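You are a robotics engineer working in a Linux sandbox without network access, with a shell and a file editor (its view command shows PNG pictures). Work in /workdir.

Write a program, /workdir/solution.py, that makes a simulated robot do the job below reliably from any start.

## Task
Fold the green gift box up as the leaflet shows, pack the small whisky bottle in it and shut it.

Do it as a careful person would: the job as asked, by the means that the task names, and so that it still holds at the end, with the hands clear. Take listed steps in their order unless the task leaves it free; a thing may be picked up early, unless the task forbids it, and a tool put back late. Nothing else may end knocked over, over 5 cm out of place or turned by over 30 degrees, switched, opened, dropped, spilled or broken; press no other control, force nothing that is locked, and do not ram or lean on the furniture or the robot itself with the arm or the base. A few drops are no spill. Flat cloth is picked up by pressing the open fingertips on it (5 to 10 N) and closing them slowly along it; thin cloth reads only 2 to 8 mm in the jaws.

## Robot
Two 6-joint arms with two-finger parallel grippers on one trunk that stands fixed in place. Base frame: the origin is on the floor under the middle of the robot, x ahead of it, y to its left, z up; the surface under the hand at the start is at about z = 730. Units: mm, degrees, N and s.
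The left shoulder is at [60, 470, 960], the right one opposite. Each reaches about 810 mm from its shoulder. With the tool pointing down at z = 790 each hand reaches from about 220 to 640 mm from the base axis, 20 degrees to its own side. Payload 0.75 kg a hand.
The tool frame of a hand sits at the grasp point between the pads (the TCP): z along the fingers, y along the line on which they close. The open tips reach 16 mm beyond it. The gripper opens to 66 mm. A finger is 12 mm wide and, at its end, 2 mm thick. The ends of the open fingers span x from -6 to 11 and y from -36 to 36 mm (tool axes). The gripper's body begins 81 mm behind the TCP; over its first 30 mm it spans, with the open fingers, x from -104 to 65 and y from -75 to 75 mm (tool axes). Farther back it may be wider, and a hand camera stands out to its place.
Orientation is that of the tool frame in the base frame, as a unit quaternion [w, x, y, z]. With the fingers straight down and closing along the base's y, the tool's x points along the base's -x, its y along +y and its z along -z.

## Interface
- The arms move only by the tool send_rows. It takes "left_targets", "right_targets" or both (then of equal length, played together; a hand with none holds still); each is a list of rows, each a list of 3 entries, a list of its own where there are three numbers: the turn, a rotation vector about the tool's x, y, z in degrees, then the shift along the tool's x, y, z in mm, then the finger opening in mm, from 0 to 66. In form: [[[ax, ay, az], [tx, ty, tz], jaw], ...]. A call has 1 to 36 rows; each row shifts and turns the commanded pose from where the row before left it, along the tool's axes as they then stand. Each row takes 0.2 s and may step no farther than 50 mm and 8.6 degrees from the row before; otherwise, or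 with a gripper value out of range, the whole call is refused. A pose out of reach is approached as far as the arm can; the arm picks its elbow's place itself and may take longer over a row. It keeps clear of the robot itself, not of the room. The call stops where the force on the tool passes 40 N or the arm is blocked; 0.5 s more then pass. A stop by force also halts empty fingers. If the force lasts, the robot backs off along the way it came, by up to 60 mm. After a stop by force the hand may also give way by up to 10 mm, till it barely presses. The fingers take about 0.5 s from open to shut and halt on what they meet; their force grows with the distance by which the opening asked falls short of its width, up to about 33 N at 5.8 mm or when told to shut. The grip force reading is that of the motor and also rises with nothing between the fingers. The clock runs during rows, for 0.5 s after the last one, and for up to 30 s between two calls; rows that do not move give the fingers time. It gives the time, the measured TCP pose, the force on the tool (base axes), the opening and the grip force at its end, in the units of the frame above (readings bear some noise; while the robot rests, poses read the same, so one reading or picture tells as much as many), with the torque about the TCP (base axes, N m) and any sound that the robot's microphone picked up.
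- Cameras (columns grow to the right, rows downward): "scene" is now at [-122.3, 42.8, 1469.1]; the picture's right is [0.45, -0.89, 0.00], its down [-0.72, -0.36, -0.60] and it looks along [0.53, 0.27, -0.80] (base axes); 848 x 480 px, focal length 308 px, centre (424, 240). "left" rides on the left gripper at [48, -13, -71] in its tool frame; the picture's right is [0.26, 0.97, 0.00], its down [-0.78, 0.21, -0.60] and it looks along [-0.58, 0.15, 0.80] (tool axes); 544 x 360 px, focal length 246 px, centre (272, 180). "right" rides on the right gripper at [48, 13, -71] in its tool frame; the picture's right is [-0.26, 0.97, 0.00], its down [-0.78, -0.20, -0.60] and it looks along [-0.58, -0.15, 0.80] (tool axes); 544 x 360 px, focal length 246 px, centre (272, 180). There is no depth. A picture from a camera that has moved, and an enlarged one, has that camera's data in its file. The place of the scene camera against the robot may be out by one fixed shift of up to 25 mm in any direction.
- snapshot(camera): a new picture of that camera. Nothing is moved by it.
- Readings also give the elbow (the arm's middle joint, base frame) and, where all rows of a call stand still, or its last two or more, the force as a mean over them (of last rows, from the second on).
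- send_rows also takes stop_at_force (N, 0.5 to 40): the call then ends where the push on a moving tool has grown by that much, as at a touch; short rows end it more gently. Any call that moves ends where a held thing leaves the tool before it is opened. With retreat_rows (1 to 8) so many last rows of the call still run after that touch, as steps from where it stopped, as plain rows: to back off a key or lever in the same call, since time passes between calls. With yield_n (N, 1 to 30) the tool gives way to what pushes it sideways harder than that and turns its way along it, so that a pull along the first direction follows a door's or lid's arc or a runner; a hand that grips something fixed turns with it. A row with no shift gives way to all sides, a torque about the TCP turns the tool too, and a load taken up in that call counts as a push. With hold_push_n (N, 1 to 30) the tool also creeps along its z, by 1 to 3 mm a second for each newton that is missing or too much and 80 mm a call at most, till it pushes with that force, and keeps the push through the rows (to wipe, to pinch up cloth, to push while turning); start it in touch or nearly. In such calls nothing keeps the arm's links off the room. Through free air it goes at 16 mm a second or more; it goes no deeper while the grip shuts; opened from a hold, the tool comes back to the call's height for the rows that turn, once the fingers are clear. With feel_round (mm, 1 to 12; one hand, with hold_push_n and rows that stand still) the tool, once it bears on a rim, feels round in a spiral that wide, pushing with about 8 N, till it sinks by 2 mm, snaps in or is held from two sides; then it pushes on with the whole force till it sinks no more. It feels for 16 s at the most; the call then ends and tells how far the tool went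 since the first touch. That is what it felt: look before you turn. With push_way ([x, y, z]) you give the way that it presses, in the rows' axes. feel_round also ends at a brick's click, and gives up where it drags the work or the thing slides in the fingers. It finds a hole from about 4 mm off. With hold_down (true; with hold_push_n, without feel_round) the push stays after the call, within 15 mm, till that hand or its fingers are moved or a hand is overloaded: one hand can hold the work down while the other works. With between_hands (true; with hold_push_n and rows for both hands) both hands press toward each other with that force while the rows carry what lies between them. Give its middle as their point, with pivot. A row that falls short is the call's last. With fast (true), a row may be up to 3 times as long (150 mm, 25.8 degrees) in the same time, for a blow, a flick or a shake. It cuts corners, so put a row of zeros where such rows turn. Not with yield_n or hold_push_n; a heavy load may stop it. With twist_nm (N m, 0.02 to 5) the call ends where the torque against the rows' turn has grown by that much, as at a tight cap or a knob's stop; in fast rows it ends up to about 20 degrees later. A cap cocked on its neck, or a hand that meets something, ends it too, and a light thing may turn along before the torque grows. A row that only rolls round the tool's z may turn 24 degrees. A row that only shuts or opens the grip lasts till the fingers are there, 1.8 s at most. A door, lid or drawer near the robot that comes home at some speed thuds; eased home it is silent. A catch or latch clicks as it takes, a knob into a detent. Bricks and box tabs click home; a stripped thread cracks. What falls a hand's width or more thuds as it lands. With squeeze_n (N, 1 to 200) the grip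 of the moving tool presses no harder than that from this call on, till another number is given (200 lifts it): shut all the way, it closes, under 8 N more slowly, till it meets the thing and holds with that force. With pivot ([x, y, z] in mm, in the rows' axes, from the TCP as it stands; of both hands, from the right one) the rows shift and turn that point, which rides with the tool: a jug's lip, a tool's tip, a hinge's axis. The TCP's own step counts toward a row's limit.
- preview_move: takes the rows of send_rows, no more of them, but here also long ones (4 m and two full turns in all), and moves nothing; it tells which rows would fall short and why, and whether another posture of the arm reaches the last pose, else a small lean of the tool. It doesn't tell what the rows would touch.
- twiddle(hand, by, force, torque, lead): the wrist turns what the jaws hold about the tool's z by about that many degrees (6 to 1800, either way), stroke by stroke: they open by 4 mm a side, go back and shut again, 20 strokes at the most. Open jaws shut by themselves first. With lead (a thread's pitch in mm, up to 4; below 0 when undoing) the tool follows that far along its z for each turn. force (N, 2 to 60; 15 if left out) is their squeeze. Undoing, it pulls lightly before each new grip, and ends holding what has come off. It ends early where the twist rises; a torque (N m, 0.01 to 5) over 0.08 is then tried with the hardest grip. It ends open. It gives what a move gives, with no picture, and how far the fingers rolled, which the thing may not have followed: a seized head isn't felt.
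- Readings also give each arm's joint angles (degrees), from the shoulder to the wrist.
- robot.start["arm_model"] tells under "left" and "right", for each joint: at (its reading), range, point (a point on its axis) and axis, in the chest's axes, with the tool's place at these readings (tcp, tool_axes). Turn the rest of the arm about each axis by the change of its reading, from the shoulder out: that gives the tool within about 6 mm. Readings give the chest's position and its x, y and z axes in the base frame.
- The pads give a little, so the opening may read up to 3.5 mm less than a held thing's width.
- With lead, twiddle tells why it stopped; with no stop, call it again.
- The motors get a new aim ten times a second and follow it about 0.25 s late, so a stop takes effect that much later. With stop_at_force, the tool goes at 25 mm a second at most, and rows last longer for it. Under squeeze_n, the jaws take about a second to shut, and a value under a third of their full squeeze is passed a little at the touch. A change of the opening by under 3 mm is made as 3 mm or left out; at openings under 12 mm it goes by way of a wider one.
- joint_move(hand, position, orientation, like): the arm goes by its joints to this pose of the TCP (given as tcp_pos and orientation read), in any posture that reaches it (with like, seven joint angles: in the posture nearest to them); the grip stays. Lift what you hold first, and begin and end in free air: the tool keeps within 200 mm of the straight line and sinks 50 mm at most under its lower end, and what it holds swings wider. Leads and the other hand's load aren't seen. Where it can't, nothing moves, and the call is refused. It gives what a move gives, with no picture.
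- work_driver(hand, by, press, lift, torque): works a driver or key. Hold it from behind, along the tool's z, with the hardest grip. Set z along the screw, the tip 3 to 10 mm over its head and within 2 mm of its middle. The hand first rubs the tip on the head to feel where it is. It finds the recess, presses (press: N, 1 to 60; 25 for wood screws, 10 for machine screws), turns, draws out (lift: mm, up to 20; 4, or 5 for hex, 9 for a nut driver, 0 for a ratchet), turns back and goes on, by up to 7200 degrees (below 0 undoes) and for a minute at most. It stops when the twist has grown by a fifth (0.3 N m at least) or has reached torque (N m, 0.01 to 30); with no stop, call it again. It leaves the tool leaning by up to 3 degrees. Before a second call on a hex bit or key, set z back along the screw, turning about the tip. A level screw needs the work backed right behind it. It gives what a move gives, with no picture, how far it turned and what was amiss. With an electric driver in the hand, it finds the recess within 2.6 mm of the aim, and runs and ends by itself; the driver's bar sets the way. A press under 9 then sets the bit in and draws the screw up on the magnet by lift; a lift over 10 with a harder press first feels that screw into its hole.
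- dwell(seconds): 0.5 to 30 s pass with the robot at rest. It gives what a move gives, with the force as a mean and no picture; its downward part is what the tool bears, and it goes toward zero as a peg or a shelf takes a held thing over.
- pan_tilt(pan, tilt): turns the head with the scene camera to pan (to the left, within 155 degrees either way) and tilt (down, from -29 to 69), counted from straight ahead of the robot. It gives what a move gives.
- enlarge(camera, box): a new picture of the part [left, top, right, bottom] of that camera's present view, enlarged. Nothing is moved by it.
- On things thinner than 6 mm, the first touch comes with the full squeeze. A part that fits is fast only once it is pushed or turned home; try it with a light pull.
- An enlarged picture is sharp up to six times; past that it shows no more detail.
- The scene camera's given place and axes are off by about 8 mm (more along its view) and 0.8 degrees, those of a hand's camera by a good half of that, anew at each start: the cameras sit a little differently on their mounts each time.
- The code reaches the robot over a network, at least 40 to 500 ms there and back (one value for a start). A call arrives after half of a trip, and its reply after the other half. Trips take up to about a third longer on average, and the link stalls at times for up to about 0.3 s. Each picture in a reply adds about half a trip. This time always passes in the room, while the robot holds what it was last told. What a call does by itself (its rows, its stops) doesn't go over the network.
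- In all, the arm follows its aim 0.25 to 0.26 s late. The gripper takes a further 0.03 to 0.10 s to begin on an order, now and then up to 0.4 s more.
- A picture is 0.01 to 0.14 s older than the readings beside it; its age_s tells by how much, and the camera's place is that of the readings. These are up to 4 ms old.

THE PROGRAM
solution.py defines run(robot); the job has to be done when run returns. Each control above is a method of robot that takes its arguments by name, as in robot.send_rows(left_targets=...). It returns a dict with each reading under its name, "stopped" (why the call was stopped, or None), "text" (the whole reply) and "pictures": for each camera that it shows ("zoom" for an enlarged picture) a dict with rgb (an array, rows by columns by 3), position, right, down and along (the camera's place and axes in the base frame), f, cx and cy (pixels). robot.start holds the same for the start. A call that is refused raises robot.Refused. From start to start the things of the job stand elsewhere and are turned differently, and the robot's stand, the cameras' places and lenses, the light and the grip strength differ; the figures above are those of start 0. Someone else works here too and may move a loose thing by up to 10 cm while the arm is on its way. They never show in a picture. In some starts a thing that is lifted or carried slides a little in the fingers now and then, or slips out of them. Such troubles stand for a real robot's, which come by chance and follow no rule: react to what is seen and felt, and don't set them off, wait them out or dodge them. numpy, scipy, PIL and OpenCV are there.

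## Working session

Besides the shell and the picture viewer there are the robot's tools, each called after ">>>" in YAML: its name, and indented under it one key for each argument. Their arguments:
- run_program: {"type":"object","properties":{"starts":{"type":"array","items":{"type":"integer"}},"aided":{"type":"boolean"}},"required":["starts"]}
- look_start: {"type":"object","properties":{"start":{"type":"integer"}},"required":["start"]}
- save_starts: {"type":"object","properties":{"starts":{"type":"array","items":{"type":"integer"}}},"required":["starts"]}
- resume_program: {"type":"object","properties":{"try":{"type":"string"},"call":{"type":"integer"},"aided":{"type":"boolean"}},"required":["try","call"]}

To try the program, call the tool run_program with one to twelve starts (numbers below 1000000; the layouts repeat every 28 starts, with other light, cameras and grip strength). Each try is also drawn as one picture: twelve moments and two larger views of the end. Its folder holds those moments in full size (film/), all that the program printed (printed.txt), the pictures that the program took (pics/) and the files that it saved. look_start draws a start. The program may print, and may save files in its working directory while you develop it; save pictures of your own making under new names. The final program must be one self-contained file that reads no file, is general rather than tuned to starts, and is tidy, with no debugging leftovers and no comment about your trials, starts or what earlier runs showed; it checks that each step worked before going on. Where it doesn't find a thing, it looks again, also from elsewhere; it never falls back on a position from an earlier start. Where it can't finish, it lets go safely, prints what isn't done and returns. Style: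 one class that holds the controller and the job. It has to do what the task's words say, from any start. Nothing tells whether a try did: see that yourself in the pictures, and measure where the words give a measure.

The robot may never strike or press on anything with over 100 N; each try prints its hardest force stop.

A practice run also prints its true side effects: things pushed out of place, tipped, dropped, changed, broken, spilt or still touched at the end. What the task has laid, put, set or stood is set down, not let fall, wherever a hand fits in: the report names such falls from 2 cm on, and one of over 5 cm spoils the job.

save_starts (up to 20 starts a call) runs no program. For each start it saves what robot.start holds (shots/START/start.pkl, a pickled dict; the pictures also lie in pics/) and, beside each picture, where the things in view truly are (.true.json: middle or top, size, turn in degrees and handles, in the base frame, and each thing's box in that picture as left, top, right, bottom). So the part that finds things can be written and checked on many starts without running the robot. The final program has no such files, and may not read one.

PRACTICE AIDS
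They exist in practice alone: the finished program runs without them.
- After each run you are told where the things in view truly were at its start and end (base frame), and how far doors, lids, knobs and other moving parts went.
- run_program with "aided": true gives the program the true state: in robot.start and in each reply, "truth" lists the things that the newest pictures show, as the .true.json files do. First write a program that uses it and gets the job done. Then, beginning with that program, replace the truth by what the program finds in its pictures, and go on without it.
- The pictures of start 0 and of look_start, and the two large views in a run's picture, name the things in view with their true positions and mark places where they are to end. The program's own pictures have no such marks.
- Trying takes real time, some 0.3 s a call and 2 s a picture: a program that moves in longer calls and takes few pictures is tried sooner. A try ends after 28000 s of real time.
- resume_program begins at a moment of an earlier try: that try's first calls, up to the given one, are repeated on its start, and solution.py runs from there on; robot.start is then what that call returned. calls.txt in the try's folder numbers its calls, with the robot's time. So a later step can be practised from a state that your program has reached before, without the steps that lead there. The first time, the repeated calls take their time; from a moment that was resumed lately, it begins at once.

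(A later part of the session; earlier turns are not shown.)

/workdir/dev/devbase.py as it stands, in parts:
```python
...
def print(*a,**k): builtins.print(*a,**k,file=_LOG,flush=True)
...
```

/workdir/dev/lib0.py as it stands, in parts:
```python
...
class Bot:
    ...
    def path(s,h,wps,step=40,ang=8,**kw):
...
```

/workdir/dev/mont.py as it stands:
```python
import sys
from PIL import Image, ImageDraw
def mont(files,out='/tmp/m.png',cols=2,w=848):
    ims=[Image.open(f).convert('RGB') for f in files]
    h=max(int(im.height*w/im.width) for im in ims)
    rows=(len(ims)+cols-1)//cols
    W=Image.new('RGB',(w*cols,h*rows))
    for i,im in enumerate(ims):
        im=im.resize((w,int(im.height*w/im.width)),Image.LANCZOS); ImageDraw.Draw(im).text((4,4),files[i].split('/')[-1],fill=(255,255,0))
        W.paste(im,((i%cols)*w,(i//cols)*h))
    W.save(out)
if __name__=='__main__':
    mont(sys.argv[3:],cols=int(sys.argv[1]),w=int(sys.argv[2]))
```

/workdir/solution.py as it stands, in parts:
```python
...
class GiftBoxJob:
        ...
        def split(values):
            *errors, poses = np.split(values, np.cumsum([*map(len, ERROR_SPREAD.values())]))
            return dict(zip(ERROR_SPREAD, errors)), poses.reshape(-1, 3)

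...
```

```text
truly, at the end (base frame, mm): green gift box inside top [388.0, 8.0, 732.0], turned -96.0 degrees; end post middle [446.0, 355.0, 753.0], turned 90.0 degrees; green gift box left wall top middle [392.0, 86.0, 773.0], turned to 88.4 degrees (shut 90.0, open 0.0); green gift box right wall top middle [377.0, -70.0, 773.0], turned to 89.0 degrees (shut 90.0, open 0.0); green gift box left outer wall middle [392.0, 89.0, 752.0], turned to 89.3 degrees (shut 90.0, open 0.0); green gift box left lid wing middle [390.0, 80.0, 756.0], turned to 90.7 degrees (shut 90.0, open 0.0); green gift box left inner wall middle [392.0, 84.0, 753.0], turned to 90.6 degrees (shut 90.0, open 0.0); brass finial middle [263.0, 380.0, 743.0], turned 90.0 degrees; green gift box right outer wall middle [377.0, -73.0, 752.0], turned to 89.3 degrees (shut 90.0, open 0.0); green gift box right lid wing middle [376.0, -64.0, 756.0], turned to 89.0 degrees (shut 90.0, open 0.0); green gift box right inner wall middle [377.0, -68.0, 753.0], turned to 90.0 degrees (shut 90.0, open 0.0); end post middle [446.0, 435.0, 753.0], turned 90.0 degrees; brass finial middle [263.0, 450.0, 743.0], turned 90.0 degrees; green gift box lid middle [385.0, 8.0, 771.0], turned to 91.0 degrees (shut 90.0, open 0.0); green gift box front wall middle [333.0, 13.0, 752.0], turned to 89.2 degrees (shut 90.0, open 0.0); green gift box tuck flap middle [335.0, 13.0, 751.0], turned to 88.4 degrees (shut 90.0, open 0.0)
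truly, parts that move: green gift box right front ear turns from 90 (shut) to 0 (open) degrees: -0 at the start, -71.5 to 160.7 on the way, 89.4 at the end; green gift box front wall turns from 90 (shut) to 0 (open) degrees: 0 at the start, 0 to 161.9 on the way, 89.2 at the end; green gift box right outer wall turns from 90 (shut) to 0 (open) degrees: -0 at the start, -1.4 to 90.6 on the way, 89.3 at the end; green gift box right wall top turns from 90 (shut) to 0 (open) degrees: 0 at the start, -1.2 to 102.8 on the way, 89 at the end; green gift box right inner wall turns from 90 (shut) to 0 (open) degrees: 0 at the start, -1.1 to 107.8 on the way, 90 at the end; green gift box left inner wall turns from 90 (shut) to 0 (open) degrees: 0 at the start, 0 to 107.5 on the way, 90.6 at the end; green gift box left front ear turns from 90 (shut) to 0 (open) degrees: -0 at the start, -71.5 to 159.8 on the way, 89.4 at the end; green gift box left wall top turns from 90 (shut) to 0 (open) degrees: 0 at the start, -0.5 to 103.1 on the way, 88.4 at the end
The box is folded, packed and shut.

start 86: the program ran to its end; ended at 1069 s after 466 calls; force stops 0; side effects: none; picture: runs/077_start86/film.png
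truly, at the start (base frame, mm): green gift box middle [421.0, -174.0, 731.0], turned -109.0 degrees; small whisky bottle middle [451.0, 124.0, 796.0], turned 140.0 degrees; green gift box inside top [424.0, -175.0, 732.0], turned -109.0 degrees; green gift box right front ear middle [322.0, -246.0, 731.0], turned to -0.0 degrees (shut 90.0, open 0.0); green gift box front wall middle [353.0, -151.0, 731.0], turned to 0.0 degrees (shut 90.0, open 0.0); green gift box right outer wall middle [388.0, -270.0, 731.0], turned to -0.0 degrees (shut 90.0, open 0.0); green gift box right wall top middle [380.0, -293.0, 731.0], turned to 0.0 degrees (shut 90.0, open 0.0); green gift box right inner wall middle [373.0, -314.0, 731.0], turned to 0.0 degrees (shut 90.0, open 0.0); green gift box right back ear middle [455.0, -291.0, 731.0], turned to 0.0 degrees (shut 90.0, open 0.0); green gift box back wall middle [489.0, -197.0, 731.0], turned to -0.0 degrees (shut 90.0, open 0.0); green gift box left front ear middle [387.0, -57.0, 731.0], turned to -0.0 degrees (shut 90.0, open 0.0); green gift box left outer wall middle [454.0, -78.0, 731.0], turned to -0.0 degrees (shut 90.0, open 0.0); green gift box left wall top middle [461.0, -56.0, 731.0], turned to 0.0 degrees (shut 90.0, open 0.0); green gift box right lid wing middle [530.0, -304.0, 731.0], turned to 0.0 degrees (shut 90.0, open 0.0); green gift box left back ear middle [520.0, -102.0, 731.0], turned to 0.0 degrees (shut 90.0, open 0.0); green gift box lid middle [556.0, -220.0, 731.0], turned to -0.0 degrees (shut 90.0, open 0.0)
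truly, at the end (base frame, mm): green gift box inside top [384.0, 2.0, 732.0], turned -88.0 degrees; brass finial middle [313.0, 330.0, 743.0], turned 90.0 degrees; end post middle [496.0, 305.0, 753.0], turned 90.0 degrees; green gift box left wall top middle [377.0, 80.0, 773.0], turned to 87.9 degrees (shut 90.0, open 0.0); green gift box right wall top middle [384.0, -77.0, 773.0], turned to 90.9 degrees (shut 90.0, open 0.0); brass finial middle [313.0, 400.0, 743.0], turned 90.0 degrees; green gift box left outer wall middle [377.0, 82.0, 752.0], turned to 89.3 degrees (shut 90.0, open 0.0); green gift box right outer wall middle [384.0, -80.0, 752.0], turned to 89.3 degrees (shut 90.0, open 0.0); end post middle [496.0, 385.0, 753.0], turned 90.0 degrees; green gift box left inner wall middle [377.0, 77.0, 753.0], turned to 91.1 degrees (shut 90.0, open 0.0); green gift box right lid wing middle [381.0, -71.0, 756.0], turned to 90.5 degrees (shut 90.0, open 0.0); green gift box right inner wall middle [383.0, -74.0, 752.0], turned to 88.1 degrees (shut 90.0, open 0.0); green gift box left lid wing middle [376.0, 73.0, 756.0], turned to 92.8 degrees (shut 90.0, open 0.0); green gift box lid middle [381.0, 1.0, 771.0], turned to 91.2 degrees (shut 90.0, open 0.0); green gift box front wall middle [329.0, -1.0, 752.0], turned to 89.3 degrees (shut 90.0, open 0.0); green gift box tuck flap middle [331.0, -1.0, 751.0], turned to 88.2 degrees (shut 90.0, open 0.0)
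truly, parts that move: green gift box right front ear turns from 90 (shut) to 0 (open) degrees: -0 at the start, -75.7 to 161.7 on the way, 89.4 at the end; green gift box front wall turns from 90 (shut) to 0 (open) degrees: 0 at the start, 0 to 162.8 on the way, 89.3 at the end; green gift box right outer wall turns from 90 (shut) to 0 (open) degrees: -0 at the start, -1.5 to 90.5 on the way, 89.3 at the end; green gift box right wall top turns from 90 (shut) to 0 (open) degrees: 0 at the start, -1.5 to 102.7 on the way, 90.9 at the end; green gift box right inner wall turns from 90 (shut) to 0 (open) degrees: 0 at the start, -1.4 to 107.2 on the way, 88.1 at the end; green gift box right back ear turns from 90 (shut) to 0 (open) degrees: 0 at the start, -73 to 161.4 on the way, 89.4 at the end; green gift box back wall turns from 90 (shut) to 0 (open) degrees: -0 at the start, -0.1 to 165.8 on the way, 91.2 at the end; green gift box left front ear turns from 90 (shut) to 0 (open) degrees: -0 at the start, -75.7 to 159.2 on the way, 89.4 at the end
The box is folded, packed and shut.

start 87: the program ran to its end; ended at 1170 s after 514 calls; force stops 0; side effects: none; picture: runs/077_start87/film.png
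truly, at the start (base frame, mm): green gift box middle [417.0, -7.0, 731.0], turned 164.0 degrees; small whisky bottle middle [400.0, 303.0, 796.0], turned 77.0 degrees; green gift box inside top [416.0, -11.0, 732.0], turned 164.0 degrees; green gift box right lid wing middle [292.0, -122.0, 731.0], turned to 0.0 degrees (shut 90.0, open 0.0); green gift box lid middle [377.0, -144.0, 731.0], turned to -0.0 degrees (shut 90.0, open 0.0); green gift box right back ear middle [301.0, -47.0, 731.0], turned to 0.0 degrees (shut 90.0, open 0.0); green gift box back wall middle [397.0, -77.0, 731.0], turned to -0.0 degrees (shut 90.0, open 0.0); green gift box tuck flap middle [357.0, -209.0, 731.0], turned to -0.0 degrees (shut 90.0, open 0.0); green gift box right outer wall middle [319.0, 22.0, 731.0], turned to -0.0 degrees (shut 90.0, open 0.0); green gift box right wall top middle [297.0, 28.0, 731.0], turned to 0.0 degrees (shut 90.0, open 0.0); green gift box left lid wing middle [460.0, -172.0, 731.0], turned to 0.0 degrees (shut 90.0, open 0.0); green gift box right inner wall middle [275.0, 35.0, 731.0], turned to 0.0 degrees (shut 90.0, open 0.0); green gift box left back ear middle [493.0, -103.0, 731.0], turned to 0.0 degrees (shut 90.0, open 0.0); green gift box right front ear middle [341.0, 89.0, 731.0], turned to -0.0 degrees (shut 90.0, open 0.0); green gift box front wall middle [438.0, 61.0, 731.0], turned to 0.0 degrees (shut 90.0, open 0.0); green gift box left outer wall middle [515.0, -36.0, 731.0], turned to -0.0 degrees (shut 90.0, open 0.0)
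truly, at the end (base frame, mm): green gift box middle [368.0, 5.0, 731.0], turned -95.0 degrees; green gift box inside top [372.0, 5.0, 732.0], turned -95.0 degrees; green gift box left wall top middle [375.0, 84.0, 773.0], turned to 88.8 degrees (shut 90.0, open 0.0); green gift box right wall top middle [362.0, -73.0, 773.0], turned to 90.3 degrees (shut 90.0, open 0.0); green gift box left outer wall middle [375.0, 86.0, 752.0], turned to 89.3 degrees (shut 90.0, open 0.0); green gift box left lid wing middle [372.0, 77.0, 757.0], turned to 92.5 degrees (shut 90.0, open 0.0); folded red t-shirt middle [452.0, -414.0, 759.0], turned -89.0 degrees; green gift box left inner wall middle [374.0, 81.0, 753.0], turned to 90.2 degrees (shut 90.0, open 0.0); green gift box right outer wall middle [362.0, -75.0, 752.0], turned to 89.3 degrees (shut 90.0, open 0.0); green gift box right lid wing middle [360.0, -66.0, 757.0], turned to 90.7 degrees (shut 90.0, open 0.0); green gift box right inner wall middle [362.0, -70.0, 753.0], turned to 88.7 degrees (shut 90.0, open 0.0); folded red t-shirt middle [469.0, -409.0, 739.0], turned -91.0 degrees; green gift box lid middle [368.0, 5.0, 772.0], turned to 89.8 degrees (shut 90.0, open 0.0); end post middle [496.0, 455.0, 753.0], turned 90.0 degrees; brass finial middle [313.0, 480.0, 743.0], turned 90.0 degrees; green gift box tuck flap middle [319.0, 9.0, 753.0], turned to 89.6 degrees (shut 90.0, open 0.0)
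truly, parts that move: green gift box right lid wing turns from 90 (shut) to 0 (open) degrees: 0 at the start, -1.4 to 172 on the way, 90.7 at the end; green gift box lid turns from 90 (shut) to 0 (open) degrees: -0 at the start, -69.6 to 89.8 on the way, 89.8 at the end; green gift box right back ear turns from 90 (shut) to 0 (open) degrees: 0 at the start, -76.9 to 160.3 on the way, 89.4 at the end; green gift box back wall turns from 90 (shut) to 0 (open) degrees: -0 at the start, -0 to 166.7 on the way, 91.4 at the end; green gift box tuck flap turns from 90 (shut) to 0 (open) degrees: -0 at the start, -0 to 114.2 on the way, 89.6 at the end; green gift box right outer wall turns from 90 (shut) to 0 (open) degrees: -0 at the start, -1.5 to 90.4 on the way, 89.3 at the end; green gift box right wall top turns from 90 (shut) to 0 (open) degrees: 0 at the start, -1.6 to 102.2 on the way, 90.3 at the end; green gift box left lid wing turns from 90 (shut) to 0 (open) degrees: 0 at the start, 0 to 172 on the way, 92.5 at the end
The box is folded, packed and shut.

start 88: the program ran to its end; ended at 949 s after 474 calls; force stops 0; side effects: none; picture: runs/077_start88/film.png
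truly, at the start (base frame, mm): green gift box middle [329.0, -105.0, 731.0], turned -72.0 degrees; small whisky bottle middle [407.0, 124.0, 796.0], turned -108.0 degrees; green gift box inside top [333.0, -104.0, 732.0], turned -72.0 degrees; green gift box left back ear middle [365.0, 12.0, 731.0], turned to 0.0 degrees (shut 90.0, open 0.0); green gift box left inner wall middle [283.0, 36.0, 731.0], turned to 0.0 degrees (shut 90.0, open 0.0); green gift box left wall top middle [290.0, 14.0, 731.0], turned to 0.0 degrees (shut 90.0, open 0.0); green gift box left outer wall middle [297.0, -8.0, 731.0], turned to -0.0 degrees (shut 90.0, open 0.0); green gift box left lid wing middle [440.0, 24.0, 731.0], turned to 0.0 degrees (shut 90.0, open 0.0); green gift box left front ear middle [231.0, -32.0, 731.0], turned to -0.0 degrees (shut 90.0, open 0.0); green gift box back wall middle [398.0, -82.0, 731.0], turned to -0.0 degrees (shut 90.0, open 0.0); green gift box lid middle [465.0, -60.0, 731.0], turned to -0.0 degrees (shut 90.0, open 0.0); green gift box right inner wall middle [376.0, -245.0, 731.0], turned to 0.0 degrees (shut 90.0, open 0.0); green gift box right wall top middle [369.0, -224.0, 731.0], turned to 0.0 degrees (shut 90.0, open 0.0); green gift box right outer wall middle [361.0, -202.0, 731.0], turned to -0.0 degrees (shut 90.0, open 0.0); green gift box right front ear middle [294.0, -222.0, 731.0], turned to -0.0 degrees (shut 90.0, open 0.0); green gift box right back ear middle [428.0, -178.0, 731.0], turned to 0.0 degrees (shut 90.0, open 0.0)
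truly, at the end (base frame, mm): green gift box middle [388.0, -3.0, 731.0], turned -97.0 degrees; green gift box inside top [392.0, -4.0, 732.0], turned -97.0 degrees; end post middle [446.0, 305.0, 753.0], turned 90.0 degrees; end post middle [446.0, 385.0, 753.0], turned 90.0 degrees; brass finial middle [263.0, 330.0, 743.0], turned 90.0 degrees; green gift box right wall top middle [378.0, -82.0, 773.0], turned to 88.3 degrees (shut 90.0, open 0.0); green gift box left wall top middle [397.0, 75.0, 773.0], turned to 88.1 degrees (shut 90.0, open 0.0); green gift box right outer wall middle [378.0, -84.0, 752.0], turned to 89.3 degrees (shut 90.0, open 0.0); green gift box right inner wall middle [378.0, -79.0, 753.0], turned to 90.7 degrees (shut 90.0, open 0.0); green gift box right lid wing middle [377.0, -75.0, 756.0], turned to 90.3 degrees (shut 90.0, open 0.0); green gift box left outer wall middle [398.0, 77.0, 752.0], turned to 89.3 degrees (shut 90.0, open 0.0); green gift box right front ear middle [349.0, -78.0, 751.0], turned to 89.4 degrees (shut 90.0, open 0.0); green gift box left lid wing middle [395.0, 69.0, 756.0], turned to 89.9 degrees (shut 90.0, open 0.0); green gift box left inner wall middle [397.0, 72.0, 753.0], turned to 90.9 degrees (shut 90.0, open 0.0); brass finial middle [263.0, 400.0, 743.0], turned 90.0 degrees; green gift box lid middle [388.0, -3.0, 771.0], turned to 91.0 degrees (shut 90.0, open 0.0)
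truly, parts that move: green gift box left back ear turns from 90 (shut) to 0 (open) degrees: 0 at the start, -71.3 to 160 on the way, 89.4 at the end; green gift box left inner wall turns from 90 (shut) to 0 (open) degrees: 0 at the start, 0 to 107.1 on the way, 90.9 at the end; green gift box left wall top turns from 90 (shut) to 0 (open) degrees: 0 at the start, -0.5 to 103.1 on the way, 88.1 at the end; green gift box left outer wall turns from 90 (shut) to 0 (open) degrees: -0 at the start, -0.1 to 90.5 on the way, 89.3 at the end; green gift box left lid wing turns from 90 (shut) to 0 (open) degrees: 0 at the start, 0 to 169.2 on the way, 89.9 at the end; green gift box left front ear turns from 90 (shut) to 0 (open) degrees: -0 at the start, -72 to 161.3 on the way, 89.4 at the end; green gift box back wall turns from 90 (shut) to 0 (open) degrees: -0 at the start, -0 to 165.8 on the way, 91.4 at the end; green gift box lid turns from 90 (shut) to 0 (open) degrees: -0 at the start, -68.5 to 91 on the way, 91 at the end
The box is folded, packed and shut.

start 89: the program ran to its end; ended at 930 s after 469 calls; force stops 0; side effects: none; picture: runs/077_start89/film.png
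truly, at the start (base frame, mm): green gift box middle [358.0, -151.0, 731.0], turned -101.0 degrees; small whisky bottle middle [374.0, 157.0, 796.0], turned 89.0 degrees; green gift box inside top [362.0, -152.0, 732.0], turned -101.0 degrees; green gift box right back ear middle [409.0, -262.0, 731.0], turned to 0.0 degrees (shut 90.0, open 0.0); green gift box right lid wing middle [485.0, -264.0, 731.0], turned to 0.0 degrees (shut 90.0, open 0.0); green gift box right inner wall middle [331.0, -296.0, 731.0], turned to 0.0 degrees (shut 90.0, open 0.0); green gift box right wall top middle [335.0, -274.0, 731.0], turned to 0.0 degrees (shut 90.0, open 0.0); green gift box right outer wall middle [339.0, -251.0, 731.0], turned to -0.0 degrees (shut 90.0, open 0.0); green gift box lid middle [499.0, -178.0, 731.0], turned to -0.0 degrees (shut 90.0, open 0.0); green gift box left inner wall middle [386.0, -6.0, 731.0], turned to 0.0 degrees (shut 90.0, open 0.0); green gift box back wall middle [429.0, -164.0, 731.0], turned to -0.0 degrees (shut 90.0, open 0.0); green gift box left wall top middle [382.0, -28.0, 731.0], turned to 0.0 degrees (shut 90.0, open 0.0); green gift box left front ear middle [308.0, -40.0, 731.0], turned to -0.0 degrees (shut 90.0, open 0.0); green gift box tuck flap middle [565.0, -191.0, 731.0], turned to -0.0 degrees (shut 90.0, open 0.0); green gift box left outer wall middle [378.0, -51.0, 731.0], turned to -0.0 degrees (shut 90.0, open 0.0); folded red t-shirt middle [402.0, -514.0, 759.0], turned -89.0 degrees
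truly, at the end (base frame, mm): green gift box inside top [388.0, 8.0, 732.0], turned -90.0 degrees; end post middle [446.0, 355.0, 753.0], turned 90.0 degrees; green gift box left wall top middle [384.0, 87.0, 773.0], turned to 87.6 degrees (shut 90.0, open 0.0); green gift box right wall top middle [383.0, -71.0, 773.0], turned to 92.9 degrees (shut 90.0, open 0.0); green gift box left outer wall middle [384.0, 89.0, 752.0], turned to 89.3 degrees (shut 90.0, open 0.0); green gift box left lid wing middle [383.0, 81.0, 756.0], turned to 89.4 degrees (shut 90.0, open 0.0); green gift box left inner wall middle [384.0, 84.0, 753.0], turned to 91.4 degrees (shut 90.0, open 0.0); brass finial middle [263.0, 380.0, 743.0], turned 90.0 degrees; green gift box right outer wall middle [383.0, -73.0, 752.0], turned to 89.3 degrees (shut 90.0, open 0.0); green gift box right lid wing middle [382.0, -65.0, 756.0], turned to 88.5 degrees (shut 90.0, open 0.0); green gift box right inner wall middle [383.0, -68.0, 752.0], turned to 86.1 degrees (shut 90.0, open 0.0); end post middle [446.0, 435.0, 753.0], turned 90.0 degrees; brass finial middle [263.0, 450.0, 743.0], turned 90.0 degrees; green gift box lid middle [384.0, 8.0, 771.0], turned to 91.1 degrees (shut 90.0, open 0.0); green gift box front wall middle [333.0, 9.0, 752.0], turned to 89.3 degrees (shut 90.0, open 0.0); green gift box tuck flap middle [335.0, 8.0, 751.0], turned to 88.3 degrees (shut 90.0, open 0.0)
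truly, parts that move: green gift box right back ear turns from 90 (shut) to 0 (open) degrees: 0 at the start, -78.4 to 160.5 on the way, 89.4 at the end; green gift box right lid wing turns from 90 (shut) to 0 (open) degrees: 0 at the start, 0 to 168.6 on the way, 88.5 at the end; green gift box right inner wall turns from 90 (shut) to 0 (open) degrees: 0 at the start, -1.2 to 107.4 on the way, 86.1 at the end; green gift box right wall top turns from 90 (shut) to 0 (open) degrees: 0 at the start, -1.3 to 102.7 on the way, 92.9 at the end; green gift box right outer wall turns from 90 (shut) to 0 (open) degrees: -0 at the start, -1.5 to 90.6 on the way, 89.3 at the end; green gift box lid turns from 90 (shut) to 0 (open) degrees: -0 at the start, -68.2 to 91.1 on the way, 91.1 at the end; green gift box left inner wall turns from 90 (shut) to 0 (open) degrees: 0 at the start, 0 to 108.1 on the way, 91.4 at the end; green gift box back wall turns from 90 (shut) to 0 (open) degrees: -0 at the start, -0 to 167.1 on the way, 91.3 at the end
The box is folded, packed and shut.

start 90: the program ran to its end; ended at 1115 s after 515 calls; force stops 0; side effects: none; picture: runs/077_start90/film.png
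truly, at the start (base frame, mm): green gift box middle [323.0, -31.0, 731.0], turned 147.0 degrees; small whisky bottle middle [423.0, 132.0, 796.0], turned 97.0 degrees; green gift box inside top [321.0, -34.0, 732.0], turned 147.0 degrees; green gift box right front ear middle [278.0, 83.0, 731.0], turned to -0.0 degrees (shut 90.0, open 0.0); green gift box front wall middle [362.0, 29.0, 731.0], turned to 0.0 degrees (shut 90.0, open 0.0); green gift box right outer wall middle [238.0, 25.0, 731.0], turned to -0.0 degrees (shut 90.0, open 0.0); green gift box right wall top middle [218.0, 38.0, 731.0], turned to -0.0 degrees (shut 90.0, open 0.0); green gift box right inner wall middle [199.0, 50.0, 731.0], turned to -0.0 degrees (shut 90.0, open 0.0); green gift box back wall middle [283.0, -91.0, 731.0], turned to -0.0 degrees (shut 90.0, open 0.0); green gift box lid middle [244.0, -150.0, 731.0], turned to -0.0 degrees (shut 90.0, open 0.0); green gift box left front ear middle [445.0, -27.0, 731.0], turned to -0.0 degrees (shut 90.0, open 0.0); green gift box right back ear middle [201.0, -35.0, 731.0], turned to 0.0 degrees (shut 90.0, open 0.0); green gift box right lid wing middle [170.0, -104.0, 731.0], turned to 0.0 degrees (shut 90.0, open 0.0); green gift box left lid wing middle [316.0, -200.0, 731.0], turned to 0.0 degrees (shut 90.0, open 0.0); green gift box tuck flap middle [207.0, -207.0, 731.0], turned to -0.0 degrees (shut 90.0, open 0.0); green gift box left back ear middle [368.0, -145.0, 731.0], turned to 0.0 degrees (shut 90.0, open 0.0)
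truly, at the end (base frame, mm): green gift box inside top [380.0, 12.0, 732.0], turned -92.0 degrees; end post middle [446.0, 355.0, 753.0], turned 90.0 degrees; green gift box left wall top middle [380.0, 91.0, 773.0], turned to 89.7 degrees (shut 90.0, open 0.0); green gift box right wall top middle [373.0, -66.0, 773.0], turned to 89.7 degrees (shut 90.0, open 0.0); green gift box left outer wall middle [380.0, 93.0, 752.0], turned to 89.3 degrees (shut 90.0, open 0.0); brass finial middle [263.0, 380.0, 743.0], turned 90.0 degrees; green gift box left lid wing middle [378.0, 85.0, 756.0], turned to 90.9 degrees (shut 90.0, open 0.0); green gift box left inner wall middle [379.0, 88.0, 753.0], turned to 89.3 degrees (shut 90.0, open 0.0); green gift box right outer wall middle [373.0, -69.0, 752.0], turned to 89.3 degrees (shut 90.0, open 0.0); green gift box right inner wall middle [374.0, -64.0, 753.0], turned to 89.3 degrees (shut 90.0, open 0.0); green gift box right lid wing middle [372.0, -60.0, 756.0], turned to 91.4 degrees (shut 90.0, open 0.0); end post middle [446.0, 435.0, 753.0], turned 90.0 degrees; brass finial middle [263.0, 450.0, 743.0], turned 90.0 degrees; green gift box lid middle [377.0, 12.0, 771.0], turned to 91.2 degrees (shut 90.0, open 0.0); green gift box front wall middle [325.0, 14.0, 752.0], turned to 89.3 degrees (shut 90.0, open 0.0); green gift box tuck flap middle [327.0, 14.0, 751.0], turned to 88.1 degrees (shut 90.0, open 0.0)
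truly, parts that move: green gift box right front ear turns from 90 (shut) to 0 (open) degrees: -0 at the start, -75.4 to 159.4 on the way, 89.4 at the end; green gift box front wall turns from 90 (shut) to 0 (open) degrees: 0 at the start, 0 to 163.2 on the way, 89.3 at the end; green gift box right outer wall turns from 90 (shut) to 0 (open) degrees: -0 at the start, -1.6 to 90.5 on the way, 89.3 at the end; green gift box right wall top turns from 90 (shut) to 0 (open) degrees: -0 at the start, -0.9 to 103.2 on the way, 89.7 at the end; green gift box right inner wall turns from 90 (shut) to 0 (open) degrees: -0 at the start, -0.7 to 107.2 on the way, 89.3 at the end; green gift box back wall turns from 90 (shut) to 0 (open) degrees: -0 at the start, -0.1 to 165.6 on the way, 91.2 at the end; green gift box lid turns from 90 (shut) to 0 (open) degrees: -0 at the start, -69.8 to 91.2 on the way, 91.2 at the end; green gift box left front ear turns from 90 (shut) to 0 (open) degrees: -0 at the start, -75.4 to 159.1 on the way, 89.4 at the end
The box is folded, packed and shut.

start 91: the program ran to its end; ended at 1154 s after 553 calls; force stops 0; side effects: none; picture: runs/077_start91/film.png
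truly, at the start (base frame, mm): green gift box middle [394.0, -162.0, 731.0], turned -25.0 degrees; small whisky bottle middle [400.0, 105.0, 796.0], turned 4.0 degrees; green gift box inside top [395.0, -159.0, 732.0], turned -25.0 degrees; green gift box front wall middle [364.0, -227.0, 731.0], turned to 0.0 degrees (shut 90.0, open 0.0); green gift box right front ear middle [455.0, -268.0, 731.0], turned to -0.0 degrees (shut 90.0, open 0.0); green gift box left front ear middle [273.0, -184.0, 731.0], turned to -0.0 degrees (shut 90.0, open 0.0); green gift box right outer wall middle [486.0, -205.0, 731.0], turned to -0.0 degrees (shut 90.0, open 0.0); green gift box left outer wall middle [301.0, -120.0, 731.0], turned to -0.0 degrees (shut 90.0, open 0.0); green gift box left lid wing middle [375.0, 6.0, 731.0], turned to 0.0 degrees (shut 90.0, open 0.0); green gift box right wall top middle [507.0, -215.0, 731.0], turned to 0.0 degrees (shut 90.0, open 0.0); green gift box left wall top middle [280.0, -110.0, 731.0], turned to 0.0 degrees (shut 90.0, open 0.0); green gift box right inner wall middle [528.0, -225.0, 731.0], turned to 0.0 degrees (shut 90.0, open 0.0); green gift box left inner wall middle [259.0, -100.0, 731.0], turned to 0.0 degrees (shut 90.0, open 0.0); green gift box back wall middle [424.0, -97.0, 731.0], turned to -0.0 degrees (shut 90.0, open 0.0); green gift box left back ear middle [333.0, -57.0, 731.0], turned to 0.0 degrees (shut 90.0, open 0.0); green gift box tuck flap middle [482.0, 29.0, 731.0], turned to -0.0 degrees (shut 90.0, open 0.0)
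truly, at the end (base frame, mm): green gift box middle [388.0, -5.0, 731.0], turned -94.0 degrees; green gift box inside top [392.0, -5.0, 732.0], turned -94.0 degrees; brass finial middle [313.0, 280.0, 743.0], turned 90.0 degrees; end post middle [496.0, 255.0, 753.0], turned 90.0 degrees; brass finial middle [313.0, 350.0, 743.0], turned 90.0 degrees; end post middle [496.0, 335.0, 753.0], turned 90.0 degrees; green gift box right wall top middle [382.0, -84.0, 773.0], turned to 89.6 degrees (shut 90.0, open 0.0); green gift box left wall top middle [394.0, 74.0, 773.0], turned to 87.9 degrees (shut 90.0, open 0.0); green gift box right outer wall middle [382.0, -86.0, 752.0], turned to 89.3 degrees (shut 90.0, open 0.0); green gift box right lid wing middle [381.0, -77.0, 756.0], turned to 90.3 degrees (shut 90.0, open 0.0); green gift box right inner wall middle [383.0, -81.0, 753.0], turned to 89.4 degrees (shut 90.0, open 0.0); green gift box left outer wall middle [394.0, 76.0, 752.0], turned to 89.3 degrees (shut 90.0, open 0.0); green gift box left lid wing middle [392.0, 67.0, 756.0], turned to 90.7 degrees (shut 90.0, open 0.0); green gift box left inner wall middle [394.0, 71.0, 753.0], turned to 91.1 degrees (shut 90.0, open 0.0); green gift box lid middle [388.0, -5.0, 771.0], turned to 91.0 degrees (shut 90.0, open 0.0); green gift box back wall middle [439.0, -9.0, 752.0], turned to 91.4 degrees (shut 90.0, open 0.0)
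truly, parts that move: green gift box front wall turns from 90 (shut) to 0 (open) degrees: 0 at the start, 0 to 163 on the way, 89.2 at the end; green gift box right front ear turns from 90 (shut) to 0 (open) degrees: -0 at the start, -73.6 to 161.3 on the way, 89.4 at the end; green gift box left front ear turns from 90 (shut) to 0 (open) degrees: -0 at the start, -73.6 to 159.7 on the way, 89.4 at the end; green gift box right outer wall turns from 90 (shut) to 0 (open) degrees: -0 at the start, -0 to 90.5 on the way, 89.3 at the end; green gift box left outer wall turns from 90 (shut) to 0 (open) degrees: -0 at the start, -0.1 to 90.5 on the way, 89.3 at the end; green gift box left lid wing turns from 90 (shut) to 0 (open) degrees: 0 at the start, 0 to 170.3 on the way, 90.7 at the end; green gift box right wall top turns from 90 (shut) to 0 (open) degrees: 0 at the start, -0.9 to 102.6 on the way, 89.6 at the end; green gift box left wall top turns from 90 (shut) to 0 (open) degrees: 0 at the start, -0.3 to 103.2 on the way, 87.9 at the end
laying the bottle by: the bottle has been moved
packing the bottle: the box has moved under the hand
The box is folded, packed and shut.
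```

```bash
cd /workdir && cp solution.py bak/solution_077.py && rm -rf bak/src_077 && cp -r src bak/src_077 && cmp solution.py runs/077_start91/solution.py
python3 - <<'EOF'
import glob,sys
sys.path.insert(0,'dev')
from mont import mont
a=[];b=[]
for s in range(80,92):
    z=sorted(glob.glob(f'runs/077_start{s}/pics/*_zoom.png'), key=lambda f:int(f.split('/')[-1].split('_')[0]))
    a.append(z[-4]); b.append(z[-1])
mont(a,'/tmp/a.png',3,480); mont(b,'/tmp/b.png',3,480)
z=sorted(glob.glob('runs/077_start91/pics/*_zoom.png'), key=lambda f:int(f.split('/')[-1].split('_')[0]))
print([f.split('/')[-1][:-9] for f in z])
mont(z[-22:-4],'/tmp/c.png',3,480)
EOF
```

```text
['004', '037', '041', '064', '070', '078', '081', '094', '097', '104', '110', '122', '131', '140', '150', '156', '162', '164', '194', '200', '221', '226', '250', '254', '259', '278', '282', '289', '300', '317', '322', '327', '338', '353', '358', '378', '382', '403', '406', '410', '414', '419', '421', '425', '443', '447', '454', '467', '471', '478', '492', '497', '503', '509', '510', '521', '522', '528', '533', '538', '543', '547', '553', '556', '564', '566', '569', '574', '576', '580', '585', '603']
```

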